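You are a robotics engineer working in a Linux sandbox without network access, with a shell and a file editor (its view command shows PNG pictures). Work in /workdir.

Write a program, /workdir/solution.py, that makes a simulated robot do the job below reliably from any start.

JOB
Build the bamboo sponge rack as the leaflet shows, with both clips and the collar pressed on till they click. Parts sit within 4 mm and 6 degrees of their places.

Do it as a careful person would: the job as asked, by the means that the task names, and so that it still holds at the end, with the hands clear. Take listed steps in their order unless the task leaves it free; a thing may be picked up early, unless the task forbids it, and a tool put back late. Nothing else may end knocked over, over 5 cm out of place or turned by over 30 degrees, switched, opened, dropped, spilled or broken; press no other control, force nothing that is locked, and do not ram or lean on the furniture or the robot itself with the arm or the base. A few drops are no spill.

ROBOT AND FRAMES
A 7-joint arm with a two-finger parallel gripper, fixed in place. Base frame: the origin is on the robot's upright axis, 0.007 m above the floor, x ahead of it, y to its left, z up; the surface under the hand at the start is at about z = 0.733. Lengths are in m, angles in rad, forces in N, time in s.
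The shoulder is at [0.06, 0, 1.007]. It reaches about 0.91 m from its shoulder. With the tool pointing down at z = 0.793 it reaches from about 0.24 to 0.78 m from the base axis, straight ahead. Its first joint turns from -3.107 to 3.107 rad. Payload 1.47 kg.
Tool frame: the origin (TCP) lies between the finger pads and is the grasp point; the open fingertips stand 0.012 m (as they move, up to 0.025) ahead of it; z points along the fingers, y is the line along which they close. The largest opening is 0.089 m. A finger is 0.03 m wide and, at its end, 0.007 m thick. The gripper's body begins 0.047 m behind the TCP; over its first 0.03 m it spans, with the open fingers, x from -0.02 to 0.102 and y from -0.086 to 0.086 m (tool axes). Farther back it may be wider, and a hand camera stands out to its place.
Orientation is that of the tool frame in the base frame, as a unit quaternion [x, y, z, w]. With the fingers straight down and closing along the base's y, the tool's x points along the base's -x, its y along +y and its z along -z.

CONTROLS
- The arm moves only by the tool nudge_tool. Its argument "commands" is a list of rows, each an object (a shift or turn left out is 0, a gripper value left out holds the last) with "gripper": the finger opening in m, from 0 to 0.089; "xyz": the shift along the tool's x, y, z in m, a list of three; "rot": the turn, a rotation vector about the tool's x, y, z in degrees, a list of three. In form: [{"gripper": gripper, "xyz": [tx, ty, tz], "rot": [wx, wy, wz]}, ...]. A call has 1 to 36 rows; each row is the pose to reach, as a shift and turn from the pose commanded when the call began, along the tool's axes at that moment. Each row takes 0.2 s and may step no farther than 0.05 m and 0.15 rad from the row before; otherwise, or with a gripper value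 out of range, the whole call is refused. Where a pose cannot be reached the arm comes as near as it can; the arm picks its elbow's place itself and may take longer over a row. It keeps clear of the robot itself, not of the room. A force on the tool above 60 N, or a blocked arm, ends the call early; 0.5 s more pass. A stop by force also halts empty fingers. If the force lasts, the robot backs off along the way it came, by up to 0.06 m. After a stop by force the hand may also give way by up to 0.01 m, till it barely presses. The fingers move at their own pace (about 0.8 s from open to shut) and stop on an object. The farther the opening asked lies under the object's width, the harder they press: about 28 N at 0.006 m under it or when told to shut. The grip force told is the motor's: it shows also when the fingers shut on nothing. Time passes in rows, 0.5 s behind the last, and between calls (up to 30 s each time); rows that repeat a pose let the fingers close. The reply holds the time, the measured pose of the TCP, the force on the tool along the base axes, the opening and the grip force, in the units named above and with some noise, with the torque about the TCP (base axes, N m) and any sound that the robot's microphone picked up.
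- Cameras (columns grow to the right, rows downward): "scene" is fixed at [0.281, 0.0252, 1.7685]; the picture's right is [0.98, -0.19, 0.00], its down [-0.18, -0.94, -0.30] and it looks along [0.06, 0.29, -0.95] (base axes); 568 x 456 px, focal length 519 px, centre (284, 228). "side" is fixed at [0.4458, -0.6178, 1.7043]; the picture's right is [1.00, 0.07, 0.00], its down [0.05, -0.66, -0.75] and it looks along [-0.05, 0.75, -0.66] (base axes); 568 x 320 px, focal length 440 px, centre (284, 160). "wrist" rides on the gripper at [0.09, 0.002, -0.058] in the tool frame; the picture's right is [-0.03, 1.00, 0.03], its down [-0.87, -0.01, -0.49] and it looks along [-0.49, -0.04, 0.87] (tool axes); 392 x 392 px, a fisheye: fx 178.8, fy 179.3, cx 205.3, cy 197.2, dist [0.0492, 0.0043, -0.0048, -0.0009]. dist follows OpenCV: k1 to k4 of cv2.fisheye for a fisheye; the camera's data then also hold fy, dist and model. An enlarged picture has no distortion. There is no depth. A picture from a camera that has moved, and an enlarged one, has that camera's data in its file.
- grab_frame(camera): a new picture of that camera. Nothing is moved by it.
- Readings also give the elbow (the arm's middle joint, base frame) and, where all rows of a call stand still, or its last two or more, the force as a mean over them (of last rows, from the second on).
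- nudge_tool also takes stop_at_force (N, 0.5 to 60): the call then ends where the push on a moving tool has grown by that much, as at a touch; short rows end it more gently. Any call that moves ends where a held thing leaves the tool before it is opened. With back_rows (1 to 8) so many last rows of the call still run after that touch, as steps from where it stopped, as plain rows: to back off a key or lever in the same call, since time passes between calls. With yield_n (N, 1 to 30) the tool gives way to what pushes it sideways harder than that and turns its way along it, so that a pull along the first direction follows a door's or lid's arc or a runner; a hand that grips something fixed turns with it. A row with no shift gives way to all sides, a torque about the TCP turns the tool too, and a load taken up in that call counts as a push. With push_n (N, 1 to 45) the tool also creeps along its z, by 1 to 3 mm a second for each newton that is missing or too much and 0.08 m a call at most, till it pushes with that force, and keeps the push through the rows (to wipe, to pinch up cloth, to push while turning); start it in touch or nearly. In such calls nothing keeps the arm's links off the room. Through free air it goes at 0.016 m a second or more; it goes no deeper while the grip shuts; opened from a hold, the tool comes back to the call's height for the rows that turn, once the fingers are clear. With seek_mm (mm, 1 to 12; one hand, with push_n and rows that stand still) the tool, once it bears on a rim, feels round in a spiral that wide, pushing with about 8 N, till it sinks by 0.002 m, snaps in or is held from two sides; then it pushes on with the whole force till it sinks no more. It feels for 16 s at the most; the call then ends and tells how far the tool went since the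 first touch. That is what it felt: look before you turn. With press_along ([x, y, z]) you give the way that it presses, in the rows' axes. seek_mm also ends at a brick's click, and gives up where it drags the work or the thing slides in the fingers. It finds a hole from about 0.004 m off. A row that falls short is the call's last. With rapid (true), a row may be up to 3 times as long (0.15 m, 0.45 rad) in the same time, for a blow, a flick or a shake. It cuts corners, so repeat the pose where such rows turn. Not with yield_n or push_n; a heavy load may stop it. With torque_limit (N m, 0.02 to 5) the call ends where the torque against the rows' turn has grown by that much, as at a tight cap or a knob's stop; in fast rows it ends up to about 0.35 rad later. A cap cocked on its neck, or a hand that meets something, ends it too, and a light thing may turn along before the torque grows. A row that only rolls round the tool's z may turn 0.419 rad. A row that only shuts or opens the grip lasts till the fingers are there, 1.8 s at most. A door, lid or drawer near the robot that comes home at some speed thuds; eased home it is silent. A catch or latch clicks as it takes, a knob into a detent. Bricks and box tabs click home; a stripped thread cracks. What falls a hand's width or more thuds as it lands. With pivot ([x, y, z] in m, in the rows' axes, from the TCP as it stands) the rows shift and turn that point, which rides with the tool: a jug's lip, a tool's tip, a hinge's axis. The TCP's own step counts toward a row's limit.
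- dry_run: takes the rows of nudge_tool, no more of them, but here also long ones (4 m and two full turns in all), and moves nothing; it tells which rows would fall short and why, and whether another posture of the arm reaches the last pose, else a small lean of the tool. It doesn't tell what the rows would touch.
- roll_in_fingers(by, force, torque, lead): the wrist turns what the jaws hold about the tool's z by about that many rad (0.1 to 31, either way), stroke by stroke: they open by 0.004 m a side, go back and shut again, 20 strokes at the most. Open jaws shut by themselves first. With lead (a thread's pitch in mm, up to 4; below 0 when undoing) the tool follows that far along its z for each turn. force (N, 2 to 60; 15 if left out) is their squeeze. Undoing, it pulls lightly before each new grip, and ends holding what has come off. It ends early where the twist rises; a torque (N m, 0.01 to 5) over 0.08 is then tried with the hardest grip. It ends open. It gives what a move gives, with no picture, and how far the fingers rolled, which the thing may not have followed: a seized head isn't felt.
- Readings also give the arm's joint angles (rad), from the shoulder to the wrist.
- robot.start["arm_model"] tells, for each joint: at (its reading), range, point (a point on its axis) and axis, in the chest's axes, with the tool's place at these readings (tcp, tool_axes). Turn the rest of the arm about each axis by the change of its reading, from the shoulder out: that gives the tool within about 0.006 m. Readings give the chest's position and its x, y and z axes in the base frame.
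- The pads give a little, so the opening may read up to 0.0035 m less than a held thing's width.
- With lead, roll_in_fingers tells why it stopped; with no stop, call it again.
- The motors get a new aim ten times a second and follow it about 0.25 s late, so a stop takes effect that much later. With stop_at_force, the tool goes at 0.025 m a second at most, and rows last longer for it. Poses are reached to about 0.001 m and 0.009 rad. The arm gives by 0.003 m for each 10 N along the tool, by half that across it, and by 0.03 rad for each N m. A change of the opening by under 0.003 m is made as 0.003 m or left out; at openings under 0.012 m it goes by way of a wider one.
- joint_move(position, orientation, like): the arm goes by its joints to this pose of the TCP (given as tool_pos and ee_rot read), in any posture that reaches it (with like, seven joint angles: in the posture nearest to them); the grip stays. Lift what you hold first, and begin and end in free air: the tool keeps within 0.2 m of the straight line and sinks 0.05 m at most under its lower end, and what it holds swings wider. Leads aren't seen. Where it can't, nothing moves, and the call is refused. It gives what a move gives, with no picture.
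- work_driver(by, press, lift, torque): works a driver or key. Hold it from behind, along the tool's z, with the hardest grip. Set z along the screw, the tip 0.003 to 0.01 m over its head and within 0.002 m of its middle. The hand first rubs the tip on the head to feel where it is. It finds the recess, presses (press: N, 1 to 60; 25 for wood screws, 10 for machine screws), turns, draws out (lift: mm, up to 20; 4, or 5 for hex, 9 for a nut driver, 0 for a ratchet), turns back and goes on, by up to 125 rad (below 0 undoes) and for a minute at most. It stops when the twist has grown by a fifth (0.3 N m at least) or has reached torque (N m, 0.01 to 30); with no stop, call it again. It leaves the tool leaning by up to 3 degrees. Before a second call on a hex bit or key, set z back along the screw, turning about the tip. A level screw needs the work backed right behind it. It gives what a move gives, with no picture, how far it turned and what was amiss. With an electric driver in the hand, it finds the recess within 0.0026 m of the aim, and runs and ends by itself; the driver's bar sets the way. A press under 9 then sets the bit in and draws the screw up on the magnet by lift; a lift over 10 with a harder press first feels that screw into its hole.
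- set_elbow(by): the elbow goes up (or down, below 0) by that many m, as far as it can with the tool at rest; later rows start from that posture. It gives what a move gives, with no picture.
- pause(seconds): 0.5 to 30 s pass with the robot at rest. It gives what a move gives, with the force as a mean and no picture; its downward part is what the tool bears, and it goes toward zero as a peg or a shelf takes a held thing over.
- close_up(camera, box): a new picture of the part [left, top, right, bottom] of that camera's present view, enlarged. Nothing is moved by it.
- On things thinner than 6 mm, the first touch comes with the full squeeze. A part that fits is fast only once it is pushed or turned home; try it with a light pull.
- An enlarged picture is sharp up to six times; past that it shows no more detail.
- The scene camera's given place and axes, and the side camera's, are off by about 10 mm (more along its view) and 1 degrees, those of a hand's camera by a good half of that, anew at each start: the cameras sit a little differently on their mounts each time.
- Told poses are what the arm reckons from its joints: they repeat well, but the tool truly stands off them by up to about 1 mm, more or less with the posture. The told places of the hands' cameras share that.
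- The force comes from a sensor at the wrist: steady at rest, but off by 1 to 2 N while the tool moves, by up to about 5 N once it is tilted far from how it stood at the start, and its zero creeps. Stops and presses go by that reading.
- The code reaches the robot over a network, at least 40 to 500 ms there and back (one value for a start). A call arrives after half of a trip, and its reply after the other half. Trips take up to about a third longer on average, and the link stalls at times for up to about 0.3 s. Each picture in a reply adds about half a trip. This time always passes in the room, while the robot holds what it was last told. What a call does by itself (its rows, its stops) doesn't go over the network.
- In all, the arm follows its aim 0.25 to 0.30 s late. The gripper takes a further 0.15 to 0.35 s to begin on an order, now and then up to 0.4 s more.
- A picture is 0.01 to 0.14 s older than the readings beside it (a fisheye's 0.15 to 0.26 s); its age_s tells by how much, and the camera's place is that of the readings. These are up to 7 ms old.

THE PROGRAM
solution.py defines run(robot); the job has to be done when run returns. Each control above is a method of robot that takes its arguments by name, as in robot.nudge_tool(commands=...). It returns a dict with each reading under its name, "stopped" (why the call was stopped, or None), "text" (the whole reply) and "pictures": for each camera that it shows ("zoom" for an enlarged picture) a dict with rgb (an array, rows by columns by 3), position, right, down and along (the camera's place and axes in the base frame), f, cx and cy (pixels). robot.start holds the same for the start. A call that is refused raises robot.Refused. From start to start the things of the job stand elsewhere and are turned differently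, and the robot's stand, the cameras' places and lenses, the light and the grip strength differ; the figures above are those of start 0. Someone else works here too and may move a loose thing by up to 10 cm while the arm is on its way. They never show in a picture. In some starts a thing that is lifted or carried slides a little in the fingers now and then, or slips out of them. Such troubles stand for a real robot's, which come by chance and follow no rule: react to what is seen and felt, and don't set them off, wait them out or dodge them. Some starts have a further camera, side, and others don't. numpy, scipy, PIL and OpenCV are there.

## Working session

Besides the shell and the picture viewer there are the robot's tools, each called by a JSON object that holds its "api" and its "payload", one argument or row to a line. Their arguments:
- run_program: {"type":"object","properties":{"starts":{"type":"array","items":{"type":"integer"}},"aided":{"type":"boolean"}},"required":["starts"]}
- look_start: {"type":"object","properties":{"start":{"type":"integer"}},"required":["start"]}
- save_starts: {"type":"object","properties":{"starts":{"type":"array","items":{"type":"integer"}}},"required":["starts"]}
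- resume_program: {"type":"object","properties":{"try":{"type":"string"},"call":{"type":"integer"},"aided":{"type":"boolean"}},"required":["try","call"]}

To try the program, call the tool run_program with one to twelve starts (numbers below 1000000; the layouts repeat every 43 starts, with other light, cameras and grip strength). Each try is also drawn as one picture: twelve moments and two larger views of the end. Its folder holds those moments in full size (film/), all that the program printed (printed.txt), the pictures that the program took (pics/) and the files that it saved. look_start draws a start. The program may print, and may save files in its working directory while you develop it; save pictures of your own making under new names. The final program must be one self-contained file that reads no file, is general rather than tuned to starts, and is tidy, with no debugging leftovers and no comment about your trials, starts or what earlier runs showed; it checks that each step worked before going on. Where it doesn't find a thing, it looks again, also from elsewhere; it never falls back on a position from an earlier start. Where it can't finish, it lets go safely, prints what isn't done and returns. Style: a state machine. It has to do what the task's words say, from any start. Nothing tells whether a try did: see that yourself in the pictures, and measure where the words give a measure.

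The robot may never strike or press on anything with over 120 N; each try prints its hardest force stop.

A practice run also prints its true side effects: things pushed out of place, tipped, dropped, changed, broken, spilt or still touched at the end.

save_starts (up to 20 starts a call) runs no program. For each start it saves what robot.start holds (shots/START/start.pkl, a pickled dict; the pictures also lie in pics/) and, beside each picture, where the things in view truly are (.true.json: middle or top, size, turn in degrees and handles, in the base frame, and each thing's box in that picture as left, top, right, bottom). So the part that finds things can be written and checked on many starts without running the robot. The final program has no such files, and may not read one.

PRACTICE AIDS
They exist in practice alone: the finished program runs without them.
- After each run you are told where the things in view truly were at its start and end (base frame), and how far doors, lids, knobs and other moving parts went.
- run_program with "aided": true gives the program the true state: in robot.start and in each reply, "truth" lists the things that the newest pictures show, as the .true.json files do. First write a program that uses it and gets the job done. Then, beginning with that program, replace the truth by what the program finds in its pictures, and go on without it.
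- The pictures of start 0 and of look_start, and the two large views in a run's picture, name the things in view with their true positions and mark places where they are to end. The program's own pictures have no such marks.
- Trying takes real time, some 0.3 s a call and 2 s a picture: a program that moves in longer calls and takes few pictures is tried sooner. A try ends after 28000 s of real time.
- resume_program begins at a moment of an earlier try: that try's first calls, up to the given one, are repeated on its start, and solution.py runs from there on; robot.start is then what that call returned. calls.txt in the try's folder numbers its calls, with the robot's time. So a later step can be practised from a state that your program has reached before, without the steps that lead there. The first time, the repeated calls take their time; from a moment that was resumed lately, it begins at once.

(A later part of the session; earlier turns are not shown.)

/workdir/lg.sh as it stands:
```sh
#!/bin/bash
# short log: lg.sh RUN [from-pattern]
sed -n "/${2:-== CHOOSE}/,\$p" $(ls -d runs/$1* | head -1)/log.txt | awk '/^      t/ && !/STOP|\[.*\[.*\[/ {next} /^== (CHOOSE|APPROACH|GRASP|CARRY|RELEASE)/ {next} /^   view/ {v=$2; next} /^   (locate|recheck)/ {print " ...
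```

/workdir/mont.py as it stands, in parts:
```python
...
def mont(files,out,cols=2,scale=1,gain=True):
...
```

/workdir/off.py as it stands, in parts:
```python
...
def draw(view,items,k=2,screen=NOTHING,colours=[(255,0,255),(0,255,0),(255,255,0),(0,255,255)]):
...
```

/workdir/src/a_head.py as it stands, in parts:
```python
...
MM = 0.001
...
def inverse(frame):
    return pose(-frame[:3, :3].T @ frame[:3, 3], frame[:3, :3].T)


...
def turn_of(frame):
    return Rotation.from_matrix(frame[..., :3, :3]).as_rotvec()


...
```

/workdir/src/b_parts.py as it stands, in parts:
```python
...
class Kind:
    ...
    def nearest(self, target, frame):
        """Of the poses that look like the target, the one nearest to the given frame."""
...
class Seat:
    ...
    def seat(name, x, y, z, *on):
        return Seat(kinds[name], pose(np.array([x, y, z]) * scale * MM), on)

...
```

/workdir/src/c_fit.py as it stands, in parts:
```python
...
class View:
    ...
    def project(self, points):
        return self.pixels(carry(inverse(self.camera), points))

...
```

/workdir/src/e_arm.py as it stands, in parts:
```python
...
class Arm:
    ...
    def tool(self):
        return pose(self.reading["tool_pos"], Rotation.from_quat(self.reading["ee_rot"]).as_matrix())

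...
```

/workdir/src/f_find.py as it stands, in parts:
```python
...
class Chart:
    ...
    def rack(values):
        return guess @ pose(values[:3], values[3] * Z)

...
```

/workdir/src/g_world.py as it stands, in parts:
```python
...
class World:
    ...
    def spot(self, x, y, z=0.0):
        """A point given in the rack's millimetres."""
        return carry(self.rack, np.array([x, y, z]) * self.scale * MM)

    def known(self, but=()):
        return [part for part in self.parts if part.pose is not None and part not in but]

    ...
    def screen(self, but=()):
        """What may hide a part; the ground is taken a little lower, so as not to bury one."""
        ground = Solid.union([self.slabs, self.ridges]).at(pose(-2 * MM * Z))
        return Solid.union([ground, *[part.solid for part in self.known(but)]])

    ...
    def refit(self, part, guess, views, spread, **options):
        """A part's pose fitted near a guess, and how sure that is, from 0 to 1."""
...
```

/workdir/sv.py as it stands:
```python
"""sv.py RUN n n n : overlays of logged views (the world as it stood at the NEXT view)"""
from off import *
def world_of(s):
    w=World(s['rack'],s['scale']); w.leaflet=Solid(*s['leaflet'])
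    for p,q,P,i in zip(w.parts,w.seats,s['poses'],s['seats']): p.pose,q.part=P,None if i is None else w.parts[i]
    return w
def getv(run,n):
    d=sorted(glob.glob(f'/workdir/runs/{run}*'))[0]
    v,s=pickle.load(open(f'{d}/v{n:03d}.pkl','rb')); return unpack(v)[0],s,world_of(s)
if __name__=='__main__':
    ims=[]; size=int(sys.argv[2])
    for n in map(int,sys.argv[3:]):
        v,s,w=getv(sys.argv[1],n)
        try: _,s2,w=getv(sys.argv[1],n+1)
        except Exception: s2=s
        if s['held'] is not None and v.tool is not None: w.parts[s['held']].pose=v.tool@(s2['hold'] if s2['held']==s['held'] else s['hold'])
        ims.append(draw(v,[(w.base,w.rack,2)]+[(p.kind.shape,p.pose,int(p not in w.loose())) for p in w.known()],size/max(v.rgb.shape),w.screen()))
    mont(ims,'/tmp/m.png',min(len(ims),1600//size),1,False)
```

{"api": "run_program", "payload": {
  "starts": [0,16,10,18]
}}

```text
start 0: the program ran to its end; ended at 1102 s after 856 calls; force stops 0; side effects: none; picture: runs/019_start0/film.png
truly, at the start (base frame, m): end panel middle [0.562, 0.23, 0.813], turned 129.0 degrees; end panel middle [0.592, 0.192, 0.813], turned 129.0 degrees; slat middle [0.283, 0.493, 0.756], turned -141.0 degrees; slat middle [0.257, 0.525, 0.756], turned -141.0 degrees; slat middle [0.3, 0.585, 0.756], turned -141.0 degrees; slat middle [0.124, 0.661, 0.751], turned 80.0 degrees; cloth rail middle [0.192, 0.602, 0.754], turned -143.0 degrees; brush holder middle [0.674, 0.167, 0.791], turned -115.0 degrees; scourer holder middle [0.594, 0.096, 0.765], turned 170.0 degrees; rail clip middle [0.371, 0.164, 0.753], turned 152.0 degrees; rail clip middle [0.329, 0.22, 0.753], turned -106.0 degrees; brush collar middle [0.465, 0.077, 0.754],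 turned -65.0 degrees; rack base middle [0.396, 0.34, 0.76], turned -51.0 degrees; rack parts board middle [0.403, 0.346, 0.747], turned -51.0 degrees
truly, at the end (base frame, m): end panel middle [0.421, 0.311, 0.827], turned -51.0 degrees; end panel middle [0.317, 0.437, 0.827], turned -51.0 degrees; slat middle [0.32, 0.333, 0.803], turned 129.0 degrees; slat middle [0.341, 0.35, 0.803], turned 129.0 degrees; slat middle [0.362, 0.367, 0.803], turned 129.0 degrees; slat middle [0.384, 0.386, 0.806], turned -49.0 degrees; cloth rail middle [0.41, 0.414, 0.88], turned 130.0 degrees; brush holder middle [0.499, 0.283, 0.805], turned -105.0 degrees; scourer holder middle [0.433, 0.23, 0.779], turned -144.0 degrees; rail clip middle [0.463, 0.35, 0.896], turned 129.0 degrees; rail clip middle [0.361, 0.474, 0.896], turned -51.0 degrees; brush collar middle [0.499, 0.283, 0.852], turned -18.0 degrees
Could not line it up with its seat and let it in: the slat does not go in.
Could not line it up with its seat and let it in: the slat does not go in.
real 1319 troubles 2 open 0

start 16: the program ran to its end; ended at 634 s after 462 calls; force stops 0; side effects: none; picture: runs/019_start16/film.png
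truly, at the start (base frame, m): end panel middle [0.589, 0.332, 0.816], turned 133.0 degrees; end panel middle [0.622, 0.298, 0.816], turned 133.0 degrees; slat middle [0.217, 0.462, 0.76], turned -46.0 degrees; slat middle [0.566, 0.528, 0.743], turned 130.0 degrees; slat middle [0.177, 0.758, 0.743], turned 55.0 degrees; slat middle [0.219, 0.657, 0.76], turned -137.0 degrees; cloth rail middle [0.192, 0.686, 0.758], turned -137.0 degrees; brush holder middle [0.722, 0.253, 0.795], turned 131.0 degrees; scourer holder middle [0.677, 0.189, 0.77], turned -69.0 degrees; rail clip middle [0.375, 0.301, 0.757], turned -167.0 degrees; rail clip middle [0.494, 0.233, 0.757], turned -18.0 degrees; brush collar middle [0.562, 0.137, 0.758], turned -40.0 degrees
truly, at the end (base frame, m): end panel middle [0.449, 0.399, 0.829], turned -47.0 degrees; end panel middle [0.338, 0.517, 0.829], turned -47.0 degrees; slat middle [0.406, 0.469, 0.806], turned -47.0 degrees; slat middle [0.566, 0.528, 0.743], turned 130.0 degrees; slat middle [0.185, 0.52, 0.847], turned 31.0 degrees; slat middle [0.387, 0.452, 0.806], turned 133.0 degrees; cloth rail middle [0.192, 0.686, 0.758], turned -137.0 degrees; brush holder middle [0.722, 0.253, 0.795], turned 131.0 degrees; scourer holder middle [0.677, 0.189, 0.77], turned -69.0 degrees; rail clip middle [0.599, 0.205, 0.757], turned 150.0 degrees; rail clip middle [0.494, 0.233, 0.757], turned -18.0 degrees; brush collar middle [0.562, 0.137, 0.758], turned -40.0 degrees; rack base middle [0.421, 0.428, 0.765], turned -47.0 degrees; rack parts board middle [0.428, 0.435, 0.752], turned -47.0 degrees
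Could not go over the part and look at it: there is no clear way for the arm.
Could not find the loose parts: there is no clear way for the arm.
Could not go over the part and look at it: there is no clear way for the arm.
Could not go over the part and look at it: there is no clear way for the arm.
Could not go over the part and look at it: there is no clear way for the arm.
Could not go over the part and look at it: there is no clear way for the arm.
Could not go over the part and look at it: there is no clear way for the arm.
Could not go over the part and look at it: there is no clear way for the arm.
real 598 troubles 8 open 8

start 10: the program ran to its end; ended at 1268 s after 1145 calls; force stops 0; side effects: none; picture: runs/019_start10/film.png
truly, at the start (base frame, m): end panel middle [0.671, 0.27, 0.81], turned 144.0 degrees; end panel middle [0.71, 0.242, 0.81], turned 144.0 degrees; slat middle [0.337, 0.451, 0.753], turned -126.0 degrees; slat middle [0.304, 0.474, 0.753], turned -126.0 degrees; slat middle [0.271, 0.498, 0.753], turned -126.0 degrees; slat middle [0.238, 0.522, 0.753], turned -126.0 degrees; cloth rail middle [0.252, 0.645, 0.749], turned -128.0 degrees; brush holder middle [0.779, 0.132, 0.788], turned -122.0 degrees; scourer holder middle [0.634, 0.105, 0.762], turned -179.0 degrees; rail clip middle [0.609, 0.404, 0.75], turned 180.0 degrees; rail clip middle [0.375, 0.256, 0.75], turned 96.0 degrees; brush collar middle [0.712, 0.033, 0.751], turned 10.0 degrees; rack base middle [0.484, 0.333, 0.758], turned -36.0 degrees
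truly, at the end (base frame, m): end panel middle [0.386, 0.405, 0.823], turned -36.0 degrees; end panel middle [0.518, 0.309, 0.823], turned -36.0 degrees; slat middle [0.414, 0.306, 0.799], turned 144.0 degrees; slat middle [0.462, 0.371, 0.799], turned -36.0 degrees; slat middle [0.431, 0.327, 0.799], turned 144.0 degrees; slat middle [0.448, 0.351, 0.803], turned 143.0 degrees; cloth rail middle [0.49, 0.4, 0.876], turned 144.0 degrees; brush holder middle [0.598, 0.304, 0.801], turned -97.0 degrees; scourer holder middle [0.549, 0.236, 0.776], turned -166.0 degrees; rail clip middle [0.42, 0.45, 0.892], turned -36.0 degrees; rail clip middle [0.552, 0.355, 0.892], turned 144.0 degrees; brush collar middle [0.598, 0.304, 0.848], turned 37.0 degrees
Could not see that the part sits in its seat: the slat is not in its seat.
Could not bring it over its goal: there is no clear way for the arm.
Could not see that the part sits in its seat: the slat is not in its seat.
Could not press it till it clicks: the arm was held up.
Could not see that the part sits in its seat: the slat is not in its seat.
Could not take the part and lift it: the fingers met something at the slat.
Could not see that the part sits in its seat: the rail clip is not in its seat.
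Not sure: a brush collar is in its place, but was not heard to click.
real 1396 troubles 7 open 0

start 18: the program ran to its end; ended at 705 s after 549 calls; force stops 0; side effects: none; picture: runs/019_start18/film.png
truly, at the start (base frame, m): end panel middle [0.679, 0.357, 0.822], turned 151.0 degrees; end panel middle [0.722, 0.333, 0.822], turned 151.0 degrees; slat middle [0.339, 0.496, 0.764], turned -117.0 degrees; slat middle [0.284, 0.521, 0.764], turned -119.0 degrees; slat middle [0.248, 0.541, 0.764], turned -119.0 degrees; slat middle [0.211, 0.561, 0.764], turned -119.0 degrees; cloth rail middle [0.227, 0.692, 0.759], turned 157.0 degrees; brush holder middle [0.83, 0.341, 0.8], turned -11.0 degrees; scourer holder middle [0.749, 0.275, 0.774], turned -106.0 degrees; rail clip middle [0.389, 0.312, 0.761], turned 109.0 degrees; rail clip middle [0.613, 0.099, 0.749], turned 62.0 degrees; brush collar middle [0.727, 0.182, 0.762], turned -30.0 degrees
truly, at the end (base frame, m): end panel middle [0.373, 0.46, 0.836], turned -29.0 degrees; end panel middle [0.519, 0.379, 0.836], turned -29.0 degrees; slat middle [0.414, 0.363, 0.811], turned 151.0 degrees; slat middle [0.428, 0.387, 0.811], turned 151.0 degrees; slat middle [0.441, 0.411, 0.811], turned 151.0 degrees; slat middle [0.454, 0.435, 0.811], turned 151.0 degrees; cloth rail middle [0.474, 0.47, 0.89], turned 151.0 degrees; brush holder middle [0.6, 0.382, 0.813], turned 40.0 degrees; scourer holder middle [0.559, 0.308, 0.787], turned -121.0 degrees; rail clip middle [0.547, 0.429, 0.905], turned 151.0 degrees; rail clip middle [0.401, 0.511, 0.905], turned 151.0 degrees; brush collar middle [0.6, 0.382, 0.861], turned -17.0 degrees
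Could not see that the part sits in its seat: the slat is not in its seat.
Could not go over the part and look at it: the rail clip is no longer there.
Could not see that the part sits in its seat: the rail clip is not in its seat.
real 719 troubles 3 open 0
```

```bash
cd /workdir; ./lg.sh 019_start0 | grep -n -E "PLAN|TROUBLE|SURVEY" | cut -c1-150; ./lg.sh 019_start0 | awk '/PLAN slat seat 2/{f=1} f' | head -48 | cut -c1-130
```

```text
1: PLAN end panel seat 0 cost 0.5 from [239. 58.4 68.9] to [-124.4 0. 81.9] w 10 open 26/26 lean [0.1 0.1] tcp [0. 57.4 61.6]
16: PLAN end panel seat 1 cost 1.7 from [190.5 57.9 68.7] to [41.2 0. 81.9] w 10 open 26/26 lean [0. 0.2] tcp [-0. 57.4 61.6]
31: PLAN slat seat 2 cost 0.3 from [-421.6 -6.8 6.6] to [-41.6 17.5 57.5] w 9 open 25/25 lean [4.2 3.8] tcp [-1.2 0. 19.7]
46: PLAN slat seat 3 cost 3.0 from [-190. 9.4 11.3] to [-41.6 -9.7 57.5] w 9 open 25/25 lean [0.2 0.] tcp [-19.5 0. 23.3]
98: TROUBLE
103:== SURVEY real 486 sim 390.9
118: PLAN slat seat 3 cost 4.0 from [-189.5 12. 11.7] to [-41.6 -9.7 57.5] w 9 open 25/25 lean [0.2 0.1] tcp [-19.5 0. 23.3]
170: TROUBLE
175:== SURVEY real 747 sim 584.6
190: PLAN slat seat 3 cost 4.9 from [-249.5 81.1 11.1] to [-41.6 -9.7 57.5] w 9 open 25/25 lean [0.1 0.2] tcp [58.6 -0. 23.3]
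205: PLAN slat seat 4 cost 1.8 from [-230.9 9.3 11.5] to [-41.6 -37. 57.5] w 9 open 25/25 lean [0.2 0.] tcp [0. 0. 23.3]
220: PLAN slat seat 5 cost 5.2 from [-189.9 16.1 11.7] to [-41.6 -64.3 57.5] w 9 open 25/15 lean [0.2 0.] tcp [39. -0. 19.8]
235: PLAN cloth rail seat 6 cost 0.2 from [-332.1 7.9 8.2] to [-41.6 57.4 134.5] w 12 open 28/28 lean [0. 0.] tcp [0. 0. 17.9]
249: PLAN rail clip seat 7 cost 0.5 from [50.4 -127.6 7.9] to [-124.4 57.4 150.1] w 46 open 62/62 lean [0. 0.] tcp [-0. 0. 18.2]
288: PLAN rail clip seat 8 cost 1.3 from [120.3 -130.4 8.] to [41.2 57.4 150.1] w 46 open 56/62 lean [0.1 0.] tcp [-0. 0. 18.2]
303: PLAN scourer holder seat 9 cost 0.1 from [314.2 -0.7 20.1] to [109.5 -41.9 34.1] w 49 open 65/65 lean [0. 0.] tcp [-0. 0. 18.6]
316: PLAN brush holder seat 10 cost 0.1 from [311.3 106. 46.5] to [109.5 41.9 59.9] w 49 open 65/65 lean [0.1 0.1] tcp [-0. -0. 40.]
328: PLAN brush collar seat 11 cost 0.5 from [247.3 -113.6 8.9] to [109.5 41.9 107.2] w 50 open 66/66 lean [0.1 0.] tcp [-0. -0. 22.6]
 PLAN slat seat 2 cost 0.3 from [-421.6 -6.8 6.6] to [-41.6 17.5 57.5] w 9 open 25/25 lean [4.2 3.8] tcp [-1.2 0. 19.7]
v27 recheck brush holder sure 0.84 n 221 moved [0.6 1.4 -2.1][0.4 -0.6 -0.]
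v27 recheck scourer holder sure 0.77 n 176 moved [0.3 0.6 -2.1][0.1 -0.2 -0.]
v28 recheck slat sure 0.83 n 142 moved [0.9 0.7 -0.2][-0.3 -0.2 -0.]
== INSERT real 235 sim 212.6
 hold sure [0.72] n 116 change [-0.2 -0. -0.1][0. 0.3 0.]
v29 locate sure 0.57 n 550 off [0.1 0.1 0.1][-0.1 -0.3 0.2] part-seat [-0.1 -0. 40.9][0.1 0. -0.]
 hold sure [0.77] n 116 change [0. -0. -0.7][-0. -0.3 -0.]
v30 locate sure 0.56 n 988 off [-0.1 0.1 0.3][-0.2 -0.4 0.2] part-seat [-0.3 -0.1 20.6][0.1 0.5 -0.]
 t 223.0 at [-42.9 18.6 77.3] F [0.2 -0.6 -0.1] w 8.8 STOP stopped in row 16: touch 
 hold sure [0.8] n 115 change [-0. 0. -0.5][-0. -0.2 -0.]
v31 locate sure 0.56 n 1321 off [-0.1 0.2 0.5][-0.2 -0.3 0.1] part-seat [-0.3 0.5 1.3][-0.2 0.7 -0.1]
== CHECK real 256 sim 229.3
v32 locate sure 0.55 n 1177 off [-0.1 0.3 0.7][0. -0.1 0.1] part-seat [-0. 0.4 -0.1][-0.2 0.1 -0.]
 sits True sure 0.86
 PLAN slat seat 3 cost 3.0 from [-190. 9.4 11.3] to [-41.6 -9.7 57.5] w 9 open 25/25 lean [0.2 0.] tcp [-19.5 0. 23.3]
v33 recheck brush holder sure 0.86 n 221 moved [-0. -0. 0.][-0.1 0. 0.]
v33 recheck scourer holder sure 0.79 n 176 moved [-0. -0. 0.][0. 0. 0.]
v34 recheck slat sure 0.84 n 142 moved [0.5 0.4 -0.2][-0.1 -0.2 -0.]
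== INSERT real 277 sim 255.8
 hold sure [0.77] n 102 change [0.1 0. -0.2][0. 0.3 -0.]
v35 locate sure 0.67 n 573 off [-0.2 0.3 0.6][0.1 -0.3 0.1] part-seat [0. -0.2 40.3][-0.2 -0.1 -0.1]
 hold sure [0.79] n 103 change [-0.2 -0. -0.8][0. -0.3 0.]
v36 locate sure 0.64 n 1073 off [-0.3 0.4 0.7][0.1 -0.3 0.1] part-seat [-0.6 0.4 21.1][-0.2 0.3 -0.1]
 t 267.5 at [-61.4 -8.7 81.3] F [-0.6 -0.3 0.5] w 8.8 STOP stopped in row 15: touch 
 hold sure [0.8] n 106 change [-0.8 0. -1.7][-0. -1. -0.]
v37 locate sure 0.61 n 1456 off [-0.3 0.4 0.7][-0. -0.3 0.1] part-seat [-1.5 0.3 2.1][-0.1 1.3 -0.]
== INSERT real 301 sim 272.5
 hold sure [0.78] n 106 change [0.2 -0. 0.6][-0.1 0.9 -0.]
v38 locate sure 0.62 n 1449 off [-0.3 0.3 0.7][-0. -0.2 0.] part-seat [-1. 0.5 21.7][-0.2 0.3 0.]
 hold sure [0.79] n 106 change [-0.3 -0. -0.4][-0. -0.2 0.]
v39 locate sure 0.63 n 1536 off [-0.2 0.3 0.7][0.1 -0.2 0.1] part-seat [-0.7 -0.2 19.6][-0. 0.1 -0.]
 t 282.4 at [-60.8 -9. 81.2] F [-0.4 -0.5 0.9] w 8.8 STOP stopped in row 14: touch 
 hold sure [0.79] n 107 change [-0.5 -0. -0.8][-0. -0.5 -0.]
v40 locate sure 0.62 n 1433 off [-0.3 0.4 0.6][0. -0.3 0.] part-seat [-1.1 0.4 2.8][0.1 0.9 -0.]
== INSERT real 334 sim 292.6
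 hold sure [0.79] n 106 change [0.3 -0. 1.][-0. 0.7 0.]
v41 locate sure 0.61 n 1436 off [-0.5 0.4 0.6][-0.1 -0.3 0.] part-seat [-0.8 0.3 20.5][0.1 0. -0.]
 hold sure [0.78] n 106 change [-0.1 0. -0.1][-0. -0.2 -0.]
v42 locate sure 0.62 n 1521 off [-0.5 0.3 0.6][0. -0.3 0.1] part-seat [-0.9 0.2 19.5][0. 0.2 -0.1]
 t 301.5 at [-59.9 -8.5 87.3] F [-0.5 -0.8 -0.3] w 8.8 STOP stopped in row 10: touch 
 hold sure [0.79] n 107 change [-0.6 -0. -1.][-0. -0.9 -0.]
v43 locate sure 0.60 n 1432 off [-0.3 0.2 0.7][0.1 -0.3 0.1] part-seat [-1.1 -0.4 2.8][-0.1 1. 0.1]
== INSERT real 370 sim 313.1
 hold sure [0.78] n 107 change [0.2 0. 0.8][-0. 0.6 0.]
v44 locate sure 0.59 n 1431 off [-0.2 0. 0.6][-0. -0.2 -0.] part-seat [-0.7 -0. 20.8][0. -0. 0.1]
 hold sure [0.77] n 106 change [-0.2 0. -0.2][-0. -0.2 -0.]
v45 locate sure 0.57 n 1517 off [-0.2 -0. 0.6][-0.1 -0.2 0.] part-seat [-0.6 -0.1 19.9][0. 0.1 -0.4]
```

```bash
cd /workdir && sed 's/  */ /g' runs/019_start0/log.txt | awk '/view 36 /{f=1} /view 38 /{f=0} f' | cut -c1-130;  ./lg.sh 019_start0 | sed -n '72,97p;120,234p' | grep -E "part-seat \[[^]]* -?[0-9]\.[0-9]?\]|PLAN|sits" | cut -c1-130; python3 sv.py 019_start0 780 37 31
```

```text
 view 36 wrist (784, 598)
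 hold sure [0.79] n 103 change [-0.2 -0. -0.8][ 0. -0.3 0. ]
 locate sure 0.64 n 1073 off [-0.3 0.4 0.7][ 0.1 -0.3 0.1] part-seat [-0.6 0.4 21.1][-0.2 0.3 -0.1]
 t 263.7 at [-61.6 -9. 98.8] F [-0.4 -0.4 -0.6] w 8.8 
 t 267.5 at [-61.4 -8.7 81.3] F [-0.6 -0.3 0.5] w 8.8 STOP stopped in row 15: touch 
 t 268.8 at [-61.4 -8.7 81.3] F [-0.5 -0.1 0.2] w 8.8 
 view 37 wrist (784, 596)
 hold sure [0.8] n 106 change [-0.8 0. -1.7][-0. -1. -0.]
 locate sure 0.61 n 1456 off [-0.3 0.4 0.7][-0. -0.3 0.1] part-seat [-1.5 0.3 2.1][-0.1 1.3 -0. ]
 t 272.5 at [-61.7 -8.6 100.9] F [-0.3 0. -0.9] w 8.8 
== INSERT real 301 sim 272.5
v43 locate sure 0.60 n 1432 off [-0.3 0.2 0.7][0.1 -0.3 0.1] part-seat [-1.1 -0.4 2.8][-0.1 1. 0.1]
v46 locate sure 0.57 n 1425 off [-0.1 0.2 0.6][0.2 -0.2 0.1] part-seat [-2.1 0.7 3.][-0.3 0.8 -0.3]
v49 locate sure 0.58 n 1465 off [-0.2 0.2 0.6][0.3 -0.3 0.] part-seat [0.3 0.2 9.4][-0.1 -0.1 -0.1]
v52 locate sure 0.54 n 1422 off [-0.2 0.4 0.5][-0.1 -0.1 0.1] part-seat [-3. 0.6 2.8][-0.1 0.8 -0.1]
v62 locate sure 0.63 n 1458 off [-0.5 0.7 0.8][-0.1 -0.3 0.] part-seat [-1.1 0.4 2.3][0. 1.1 -0.]
v65 locate sure 0.64 n 1434 off [-0.5 0.7 0.8][-0.1 -0.3 0.] part-seat [-0.8 0.2 2.4][-0.1 0.9 -0.1]
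v68 locate sure 0.62 n 1446 off [-0.4 0.7 0.8][0. -0.3 0.] part-seat [-0.5 0.5 2.5][-0.1 1. -0.]
v71 locate sure 0.62 n 1437 off [-0.4 0.7 0.7][0. -0.3 0.] part-seat [-1.8 0.2 2.6][0.1 1.1 -0.]
v74 locate sure 0.61 n 1416 off [-0.4 0.7 0.7][0.1 -0.3 0.1] part-seat [-1.4 -0.1 2.9][0.2 1.1 0.2]
v77 locate sure 0.58 n 1401 off [-0.4 0.6 0.8][0.3 -0.3 0.1] part-seat [-2.8 0.8 3.3][-0.4 1. -0.2]
 PLAN slat seat 3 cost 4.9 from [-249.5 81.1 11.1] to [-41.6 -9.7 57.5] w 9 open 25/25 lean [0.1 0.2] tcp [58.6 -0. 23.3]
v87 locate sure 0.58 n 1342 off [0.4 0.9 0.7][-0.1 0. 0.2] part-seat [-0.8 0.4 0.1][-0.1 0.1 -0.1]
v88 locate sure 0.55 n 1400 off [0.4 0.8 0.6][-0.1 -0. 0.1] part-seat [-0.6 0.2 1.][-0. 0.2 -0.1]
 sits True sure 0.91
 PLAN slat seat 4 cost 1.8 from [-230.9 9.3 11.5] to [-41.6 -37. 57.5] w 9 open 25/25 lean [0.2 0.] tcp [0. 0. 23.3]
v93 locate sure 0.55 n 904 off [0.4 1.1 0.7][0. 0.3 0.] part-seat [-0.3 0.2 -0.4][-0.3 -0.1 0.1]
v94 locate sure 0.53 n 944 off [0.5 1.2 0.6][-0.1 0.3 -0.] part-seat [-0.3 0.4 -0.5][-0.1 -0.5 -0.]
 sits True sure 0.87
 PLAN slat seat 5 cost 5.2 from [-189.9 16.1 11.7] to [-41.6 -64.3 57.5] w 9 open 25/15 lean [0.2 0.] tcp [39. -0. 19.8]
v99 locate sure 0.40 n 905 off [-0.5 1.1 1.3][-0.3 -0.1 0.2] part-seat [0.2 0.3 0.1][0. 0.8 -0.1]
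v100 locate sure 0.43 n 969 off [-0.6 0.9 1.3][-0.4 -0.2 0.1] part-seat [-0.2 0.1 0.4][0.4 1. 0.]
 sits True sure 0.91
```

View /tmp/m.png

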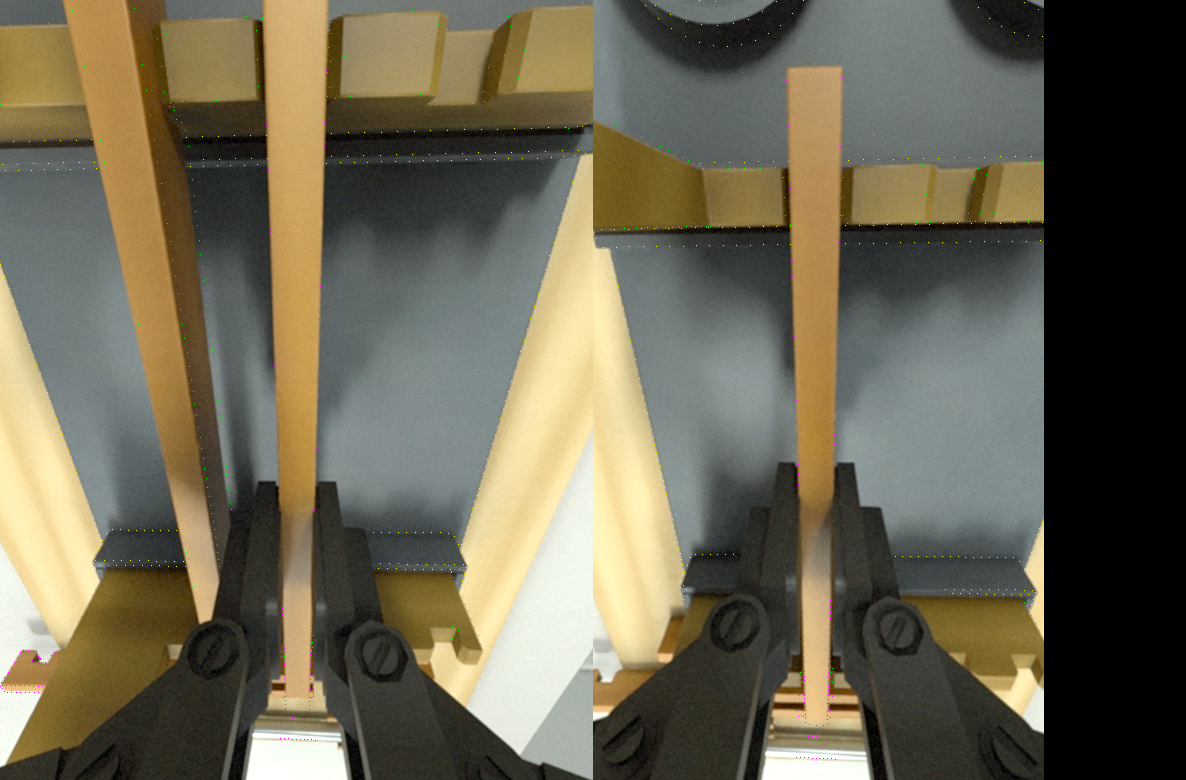

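```bash
cd /workdir && sed 's/  */ /g' runs/019_start0/log.txt | awk '/view 32 /{f=1} /view 35 /{f=0} f' | grep "^ t\|==" | cut -c1-100; grep "verify slat" runs/019_start0/log.txt | sed 's/  */ /g'; python3 sv.py 019_start0 520 32 34 35
```

```text
== CHOOSE real 257 sim 229.3
== APPROACH real 258 sim 229.3
 t 232.7 at [-43. 19.1 206.6] F [-0.4 -0.3 -0.4] w 25.2 
 t 234.2 at [-43.1 19.1 206.2] F [-0.3 -0.4 -0.3] w 25.2 
 t 236.6 at [-190.5 -10.2 205. ] F [-0.1 -0.1 -0.4] w 25.2 
 t 238.0 at [-190.3 -10.6 88.9] F [-0.1 -0.2 -0.5] w 25.2 
 t 239.2 at [-190.3 -10.3 89.6] F [-0.2 -0.1 -0.3] w 25.2 
== GRASP real 264 sim 239.2
 t 241.7 at [-189.8 -10.1 78.6] F [-0.2 -0.4 -0.2] w 25.2 
 t 245.8 at [-189.5 -9.4 34.4] F [-0.1 -0.2 -0.2] w 25.2 
 t 248.0 at [-189.5 -9.4 34.4] F [-0.2 -0.4 -0.1] w 8.8 
 t 250.5 at [-189.6 -9.5 64.5] F [-0.3 -0.2 -1. ] w 8.8 
== CARRY real 272 sim 250.5
 t 252.1 at [-189.8 -10.2 214.7] F [-0.1 -0.7 -1. ] w 8.8 
 t 254.5 at [-61.1 -9.9 213.6] F [-0.4 -0.4 -0.4] w 8.8 
 t 255.8 at [-61.2 -9.2 121.2] F [-0.2 -0.4 -0.5] w 8.8 
== INSERT real 277 sim 255.8
 t 257.0 at [-61.2 -9.1 121.3] F [-0.3 -0.1 -0.5] w 8.8 
 verify slat sure 0.73 n 504 off [0.2 0.5 0.6][-0.6 0.2 0. ]
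 verify slat sure 0.73 n 507 off [-0.4 0.4 0.7][-0.7 0.2 -0. ]
 verify slat sure 0.78 n 504 off [-1.4 2.5 3.8][ 1.1 -2.8 1.6]
 verify slat sure 0.69 n 652 off [-0.9 0.1 0.6][0.1 0. 0.1]
 verify slat sure 0.75 n 645 off [-0.8 0.1 0.6][-0.1 0.1 0.1]
 verify slat sure 0.75 n 618 off [-1.2 0.1 -0. ][-0.5 0.1 0.1]
```

View /tmp/m.png

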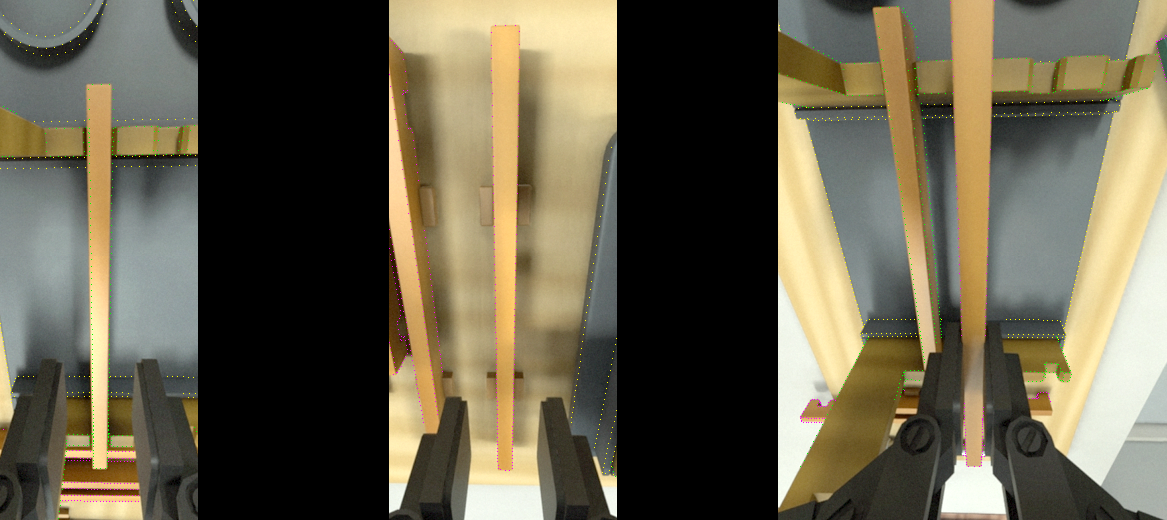

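```bash
cd /workdir && cat > t14.py <<'E'
from sv import *
run=sys.argv[1]; si=int(sys.argv[2])
for n in range(int(sys.argv[3]),int(sys.argv[4])):
    v,s,w=getv(run,n); seat=w.seats[si]; p=seat.part
    if not p: continue
    if s['held'] is not None and v.tool is not None: w.parts[s['held']].pose=v.tool@s['hold']
    f=w.refit(p,p.pose,[v],[1.5*MM]*3+[0.02]*3,tries=60); T=inverse(p.pose)@p.kind.nearest(f.pose,p.pose)
    if f.count>20: print(n,round(f.sure,2),f.count,T[:3,3]*1e3,np.degrees(turn_of(T)))
E
python3 t14.py 019_start0 2 83 108;  sed 's/  */ /g' runs/019_start0/log.txt | awk '/view 94 /{f=1} /view 97 /{f=0} f' | grep "^ t\|==" | cut -c1-100;
```

```text
85 0.81 167 [-0.05  1.32  0.61] [-0.04  0.03 -0.05]
86 0.89 145 [-0.03  1.12  0.45] [ 0.1  -0.11 -0.09]
87 0.91 126 [0.  1.3 0.4] [ 0.36  0.05 -0.05]
88 0.65 157 [-0.98  2.95  2.1 ] [-3.69 -1.05  2.01]
91 0.75 199 [-0.06  3.49  4.13] [ 1.04 -2.91  1.46]
92 0.34 150 [0.58 0.41 0.45] [-1.2   0.19 -0.42]
93 0.22 113 [ 0.1  -1.3  -1.07] [ 0.72 -2.71  1.1 ]
94 0.06 72 [ 0.05 -1.72 -1.  ] [-1.38 -0.51  1.21]
97 0.23 184 [ 2.86 -3.73 -2.78] [-0.82 -0.57 -0.29]
98 0.3 155 [ 0.72 -2.82  0.48] [-0.73 -1.47 -0.87]
99 0.34 100 [-1.38  0.52  1.83] [-0.87 -1.33 -1.1 ]
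103 0.77 191 [-2.52  2.65  1.51] [-0.32 -1.12  1.32]
104 0.81 178 [-0.82  2.45  1.87] [-0.08 -2.55  1.7 ]
105 0.82 157 [-0.48  2.36  0.67] [-0.17 -2.72  1.62]
106 0.84 185 [-0.51  2.67  2.7 ] [-0.27 -2.49  1.56]
== CHOOSE real 870 sim 704.6
== APPROACH real 870 sim 704.6
 t 707.0 at [-41.3 -35.2 205.5] F [-1. 0.1 -0.8] w 24.8 
 t 708.5 at [-41.5 -35.2 205. ] F [-0.9 0.2 -0.9] w 24.8 
 t 711.1 at [-190.2 55.5 205.1] F [-0.7 0.1 -0.8] w 24.8 
 t 712.4 at [-189.6 55.4 86.2] F [-1.3 0.1 -0.9] w 24.8 
 t 713.7 at [-189.7 55.3 86.5] F [-1.2 0.3 -0.9] w 24.8 
== GRASP real 878 sim 713.7
 t 716.2 at [-190.2 56.3 74.4] F [-1. 0.3 -0.7] w 24.8 
 t 720.3 at [-190.5 56.3 30.6] F [-0.8 0.3 -0.8] w 24.8 
 t 722.5 at [-189.5 57.9 33.1] F [-0.5 0.1 1.9] w 8.8 
 t 725.0 at [-189.9 56.3 60.8] F [-1.2 0.2 -1. ] w 8.8 
== CARRY real 896 sim 725.0
 t 726.7 at [-189.9 56.3 210. ] F [-0.8 0.6 -1.3] w 8.8 
 t 729.0 at [ -2.9 -64.5 210.2] F [-0.9 0.3 -0.9] w 8.8 
 t 730.2 at [ -2.6 -64. 118.7] F [-1.1 0.3 -1.1] w 8.8 
== INSERT real 901 sim 730.2
 t 731.4 at [ -2.7 -64.1 118.8] F [-0.9 0.5 -1. ] w 8.8 
```

```bash
cd /workdir && cat > tr.sh <<'E'
#!/bin/bash
# lines before each trouble: tr.sh RUN [n]
./lg.sh $1 ORIENT | grep -v "follow\|verify\|recheck .*holder" | awk -v n=${2:-5} '/PLAN/{p=$0} {b[NR]=$0} /TROUBLE/{print "--" p; for(i=NR-n;i<NR;i++) if (b[i]!=p) print b[i]}' | cut -c1-150
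E
chmod +x tr.sh; ./tr.sh 019_start10; echo; ./tr.sh 019_start18
```

```text
-- PLAN slat seat 2 cost 0.3 from [-228.8 9.3 11.1] to [-41.3 17.4 57.] w 9 open 25/25 lean [0.1 0.1] tcp [-0. 0. 19.7]
 hold sure [0.87] n 118 change [-0.1 -0. -0.1][-0. 0. 0.]
v42 locate sure 0.64 n 1180 off [0. -0.2 0.6][-0.1 0.2 -0.2] part-seat [0.1 0.7 -0.][-0.2 -0.2 0.1]
== CHECK real 296 sim 254.3
v43 locate sure 0.64 n 1191 off [-0.2 -0.1 0.6][-0.1 0.1 -0.1] part-seat [0.4 0.3 1.6][0.7 -2.2 -0.2]
 sits False sure 0.75
-- PLAN slat seat 5 cost 5.8 from [-188.2 9.1 11.4] to [-41.3 -63.8 57.] w 9 open 25/15 lean [15. 15.1] tcp [24. -0. 19.1]
== CHECK real 406 sim 360.2
v63 locate sure 0.67 n 741 off [0.6 -0.7 0.4][0.4 -0.1 -0.] part-seat [-1.1 0.7 1.8][-0.5 -0.1 -0.]
 sits True sure 0.77
v65 recheck slat sure 0.77 n 146 moved [-0.6 -1.2 -0.6][-0.1 -0.1 -0.]
-- PLAN slat seat 2 cost 3.6 from [-41. 22.3 61.8] to [-41.3 17.4 57.] w 9 open 25/25 lean [15. 12.3] tcp [-3.5 0. 26.5]
 hold sure [0.82] n 124 change [-0. 0.1 0.1][-0.1 -0. -0.]
v75 locate sure 0.63 n 1109 off [0.3 -0.9 0.4][0.2 -0.1 -0.2] part-seat [0.7 0.7 0.5][-0.1 -0.3 0.]
== CHECK real 562 sim 481.5
v76 locate sure 0.53 n 1146 off [0.4 -0.8 0.4][0.2 -0.1 -0.2] part-seat [0.3 -1.3 0.8][-1.5 -1. 0.1]
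 sits False sure 0.65
-- PLAN brush collar seat 11 cost 0.5 from [361.2 -110. 8.9] to [108.6 41.5 106.3] w 49 open 65/65 lean [0. 0.] tcp [-0. 0. 22.6]
v133 locate sure 0.56 n 1154 off [0.7 -0.5 1.1][0.4 0. -0.2] part-seat [0.2 0.4 0.6][-0.2 -0. 0.]
 sits True sure 0.82
== PRESS real 962 sim 839.8
 t 858.0 at [110.5 38.7 140.3] F [-5. -3.7 28.8] w 25.9 ['heard: snap']
 t 859.8 at [110.3 38.8 141.] F [0.2 0.5 -0.1] w 29.1 STOP stopped in row 5: the held thing left the tool 
-- PLAN slat seat 3 cost 3.3 from [-40.5 -12.3 61.9] to [-41.3 -9.7 57.] w 9 open 15/25 lean [0. 2.6] tcp [1. -0. 23.2]
v156 locate sure 0.56 n 678 off [2. 1. 0.7][0. 0.2 -0.] part-seat [0.3 0.1 0.8][0. -0.3 -0.1]
 t 1023.1 at [-38.6 -9.9 135.8] F [0.1 -0.2 -0.4] w 24.8 ['heard: pop, thud']
== CHECK real 1178 sim 1023.1
v157 locate sure 0.46 n 709 off [1.1 1. 0.4][0.2 0.2 -0.] part-seat [0.2 -0.2 4.6][0.5 -3.4 -0.3]
 sits False sure 0.80
-- PLAN slat seat 3 cost 4.2 from [-41. -9.1 57.8] to [-41.3 -9.7 57.] w 9 open 25/25 lean [15. 15.1] tcp [4.7 0. 26.3]
v162 recheck slat sure 0.79 n 137 moved [1.4 0.1 0.9][-0.1 -1. 0.]
v162 locate sure 0.59 n 277 off [0.9 -0. 0.5][0.1 -0.1 -0.1] part-seat [1.2 0.8 2.3][-0.5 -1.4 0.1]
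 sits False sure 0.81
 t 1055.3 at [-34.7 -7.9 101.4] F [-0.2 -0.5 0.1] w 24.8 STOP stopped in row 13: touch 
-- PLAN rail clip seat 7 cost 6.2 from [-75.1 204.5 -3.4] to [-123.4 56.9 148.8] w 18 open 34/34 lean [15. 15.] tcp [0. 5.2 27.]
 t 1142.2 at [-120.9 58.4 183.7] F [-0.1 -0.2 0.5] w 0.0 STOP stopped in row 18: touch 
 t 1149.7 at [-120.4 58. 182.3] F [0.2 -0.3 15.8] w 0.0 ['heard: snap']
== CHECK real 1299 sim 1156.5
v176 locate sure 0.57 n 362 off [0.3 2.3 2.5][0.5 -0.3 0.2] part-seat [2.1 -1.5 -0.][0.3 0.8 -0.2]
 sits False sure 0.73

-- PLAN slat seat 5 cost 18.5 from [-173.1 14.6 11.] to [-42. -65. 58.1] w 9 open 15/25 lean [45. 45.1] tcp [-101.3 0. 29.1]
 hold sure [0.9] n 124 change [-0.1 -0.1 0.1][-0. 0.1 0.1]
v49 locate sure 0.49 n 965 off [-0.5 0.4 0.5][0.1 0. 0.] part-seat [0.4 -0.3 -0.4][-0.2 -0.1 -0.1]
== CHECK real 317 sim 312.8
v50 locate sure 0.51 n 1031 off [-0.3 0.4 0.4][-0. 0. 0.] part-seat [-2.6 -0.1 1.1][0. -0.9 -0.]
 sits False sure 0.87
-- PLAN rail clip seat 7 cost 0.3 from [261.3 -198.6 -3.4] to [-125.7 58. 151.6] w 46 open 62/62 lean [0.1 0.1] tcp [0. 0. 18.2]
== CHECK real 380 sim 384.2
v64 locate sure 0.49 n 1474 off [-0.4 0.8 0.5][-0.2 -0.4 -0.] part-seat [0.2 0.2 -0.4][-0. 0.2 0.2]
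 sits True sure 0.67
v67 recheck rail clip sure 0.00 n 103 moved [-1.8 2.5 -1.9][3.4 6.2 -0.9]
-- PLAN rail clip seat 8 cost 2.7 from [-38.7 -121.8 7.9] to [41.7 58. 151.6] w 19 open 35/35 lean [15. 15.] tcp [-0. 5.2 21.4]
== PRESS real 531 sim 512.0
 t 534.9 at [42.4 58.5 184.7] F [-1.9 -2.3 38.] w 0.0 ['heard: snap']
== CHECK real 573 sim 543.0
v85 locate sure 0.51 n 1055 off [-0.3 0.3 -1.2][-0.4 -0.1 -0.] part-seat [0.5 0.6 4.1][-0.5 -0.2 0.2]
 sits False sure 0.72
```

```bash
cd /workdir && sed 's/  */ /g' runs/019_start10/log.txt | awk '/view (41|74|155|131) /{f=1} /view (43|76|157|133) /{f=0} f' | grep "^ t\|==" | cut -c1-100; python3 sv.py 019_start10 400 42 43 156 157
```

```text
 t 244.8 at [-41.7 16.9 94.6] F [-0.2 0.1 0. ] w 8.8 
 t 248.6 at [-41.3 17.4 76.7] F [-0.9 -0.8 3.5] w 8.8 
 t 249.8 at [-41.3 17.5 76.7] F [-0.9 -0.5 3. ] w 8.8 
== RELEASE real 293 sim 249.8
 t 252.1 at [-41.2 17.5 75.6] F [-0.3 0.2 0.2] w 24.8 
 t 254.3 at [-40.8 17. 131. ] F [-0.1 -0.1 -0.1] w 24.8 
== CHECK real 296 sim 254.3
 t 467.6 at [-35.1 16.7 103.4] F [ 0.2 0.1 -0.3] w 8.8 
 t 471.3 at [-35.1 17.1 86. ] F [-0.2 -0.2 0.2] w 8.8 STOP stopped in row 16: touch 
 t 472.4 at [-35.1 17.1 86. ] F [-0.1 0. -0.1] w 8.8 
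 t 474.0 at [-35.1 17.2 86. ] F [-2.1 -1.6 5.5] w 8.8 
 t 475.6 at [-35.1 17.2 86. ] F [-2. -0.4 10.5] w 8.8 
 t 477.0 at [-35. 17.3 86. ] F [-0.4 -0.2 2.5] w 8.8 
== RELEASE real 557 sim 477.0
 t 479.3 at [-35.1 17.5 84.8] F [ 1.1 1.8 -0.5] w 24.3 
 t 481.5 at [-34.7 16.9 139.9] F [ 0. 0.1 -0.4] w 24.8 
== CHECK real 562 sim 481.5
 t 818.3 at [109.4 41.1 140.6] F [ 0.2 -0.2 -0.4] w 49.3 
 t 821.1 at [109.6 41.5 130.3] F [-0.7 0.2 2.3] w 49.3 
 t 823.0 at [109.6 41.6 130.2] F [-0.7 -0.1 6.1] w 49.3 
 t 824.6 at [109.8 42. 130.1] F [-1.6 -0.4 10.3] w 49.3 
 t 826.2 at [109.7 42. 130. ] F [-1.2 -0.6 14.5] w 49.3 
 t 827.8 at [109.7 42.2 129.8] F [-1.1 -0.9 17.9] w 49.3 
 t 829.4 at [109.7 42.3 129.6] F [-0.8 -0.3 21.2] w 49.3 
 t 831.0 at [109.6 42.5 127.8] F [-0.4 -0.4 23.3] w 48.8 
 t 832.6 at [109. 41.2 119.5] F [ 1.3 0.7 17.2] w 48.8 
 t 834.4 at [109.5 41.6 120. ] F [0.7 1.3 2.1] w 48.8 
== RELEASE real 956 sim 834.4
 t 835.6 at [109.5 41.4 120.1] F [0.2 0.5 0.1] w 48.8 
 t 837.6 at [109.5 41.4 120.1] F [ 0.4 0.3 -0.6] w 65.6 
 t 839.8 at [109.4 41.6 175. ] F [ 0.3 0.5 -0.5] w 65.6 
== CHECK real 961 sim 839.8
 t 1007.0 at [-38.1 -8.6 98.6] F [ 0.2 0.2 -0.8] w 8.8 
 t 1009.8 at [-38.1 -8.9 87.4] F [-0.1 -0.6 -0.7] w 8.8 STOP stopped in row 11: touch 
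 t 1010.9 at [-37.9 -9. 87.7] F [ 0.4 -0.3 -0.6] w 8.8 
 t 1012.4 at [-38. -9.1 84. ] F [ 0. -0.2 -0.8] w 8.8 
 t 1014.0 at [-37.8 -9.3 81.7] F [-1.5 -1. 2.7] w 8.8 
 t 1015.6 at [-38.1 -9.4 81.3] F [-1.2 -0.8 5.4] w 8.8 
 t 1017.2 at [-38. -9.4 81.3] F [-1.7 -1.4 11.7] w 8.8 
 t 1018.6 at [-37.9 -9.2 81.5] F [-1.2 -1. 2.1] w 8.8 
== RELEASE real 1171 sim 1018.6
 t 1021.0 at [-38.1 -9. 80.9] F [ 0.2 -0.2 1.5] w 24.3 
 t 1023.1 at [-38.6 -9.9 135.8] F [ 0.1 -0.2 -0.4] w 24.8 ['heard: pop, thud']
== CHECK real 1178 sim 1023.1
```

View /tmp/m.png

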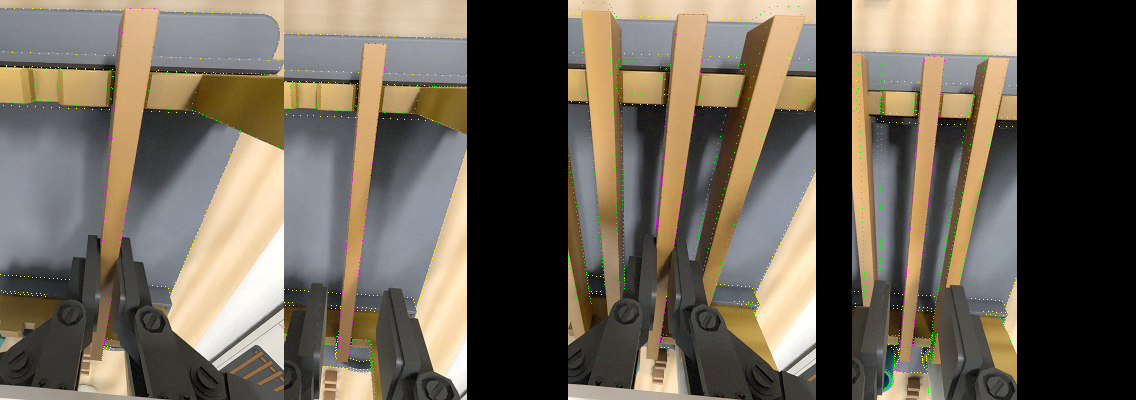

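```bash
cd /workdir && cat > t15.py <<'E'
from sv import *
ims=[]
for n in (42,43,46,47):
    v,s,w=getv('019_start10',n)
    if s['held'] is not None and v.tool is not None: w.parts[s['held']].pose=v.tool@s['hold']
    k=3; im=draw(v,[(p.kind.shape,p.pose,1) for p in w.known() if p.kind.name=='end panel']+[(w.kinds['slat'].shape,w.rack@w.seats[2].place,0)],k,w.screen())
    u=(v.project(w.spot(42.3,18,55))*k).astype(int)
    print(n,u,im.shape)
    c=im[max(0,u[1]-200):u[1]+200,max(0,u[0]-200):u[0]+200]
    if c.size: ims.append(c)
mont(ims,'/tmp/m.png',4,1,False)
E
python3 t15.py; ./lg.sh 019_start10 | grep -A16 "SURVEY" | grep -E "recheck slat|verify (slat|end)|; " | cut -c1-200 | head -24
```

```text
42 [ 568 1939] (2352, 1668, 3)
43 [ 349 1961] (2352, 1074, 3)
46 [1308 1208] (2220, 2352, 3)
47 [-216 1121] (2220, 2352, 3)
v47 recheck slat sure 0.84 n 522 moved [0.1 0.4 -1.3][-0.6 1.9 0.3]
v47 recheck slat sure 0.74 n 583 moved [0. -0.2 0.2][0.1 0.1 -0.]
v47 recheck slat sure 0.72 n 455 moved [0.3 -0.2 0.7][0. -0.4 0.]
v47 recheck slat sure 0.63 n 366 moved [-0. -0.1 -0.1][0.2 -0.2 -0.1]
 verify end panel sure 0.66 n 856 off [0.5 0.2 0.6][0. 0.1 0.1]
 verify end panel sure 0.71 n 529 off [-0.1 0.4 0.6][-0. 0.2 0.1]
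 holder [358. 9.4 46.2]T0; holder [255.6 -97.3 19.7]T0; collar [361.3 -110. 8.8]T0; l clip [-44. -126.6 7.3]T0; l clip [173.6 -111.9 7.5]T0; slat [-40.9 18. 57.8]T0; slat
v70 recheck slat sure 0.74 n 568 moved [1.7 0.3 -7.1][0. 0.2 0.1]
 verify end panel sure 0.60 n 756 off [-0. 0.3 0.6][-0. 0.3 -0.]
 verify end panel sure 0.63 n 462 off [0.1 0.4 0.4][-0.1 0. -0.1]
 verify slat sure 0.20 n 532 off [0.5 -0.7 0.6][-1.5 0.7 0.5]
 verify slat sure 0.83 n 528 off [-0.5 2.8 4.6][-0.1 -2.6 1.6]
 verify slat sure 0.78 n 513 off [-0.6 0.6 0.5][-0.3 0. 0.1]
v80 recheck slat sure 0.85 n 529 moved [-0.1 1. -0.5][1.2 1. 0.1]
v80 recheck slat sure 0.74 n 571 moved [0.1 -0. -0.1][-0. -0. 0.]
 verify end panel sure 0.63 n 749 off [0. -0.7 0.6][0. 0.1 -0.2]
 verify end panel sure 0.67 n 457 off [0.1 -0.6 0.6][-0.1 0.2 -0.1]
 verify slat sure 0.80 n 526 off [-0.5 -3.6 4.6][-0.1 -2.7 -2.]
 verify slat sure 0.77 n 509 off [-0.6 -1. 0.5][-0.3 -0. 0.]
 holder [357.9 9.4 46.4]T0; holder [255.5 -97.4 19.9]T0; collar [361.2 -110. 8.9]T0; l clip [-44.2 -126.8 7.3]T0; l clip [173.5 -111.9 7.6]T0; slat [-40.7 16.3 57.8]T0; s
 verify end panel sure 0.52 n 585 off [2.8 0.1 0.3][0.1 3. 0.]
 verify end panel sure 0.60 n 258 off [0.7 0.4 0.6][-0.1 0.4 -0.]
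 verify slat sure 0.81 n 514 off [1. 0.1 0.9][0.1 -0. -0.]
 verify slat sure 0.79 n 519 off [0.7 -2.6 4.7][-0. -2.6 -1.9]
```

View /tmp/m.png

```text
read_image /tmp/m.png failed: ret.returncode=1, ret.stderr=b'convert: the picture is 9344x400 pixels; each side may be at most 4096\n'
```

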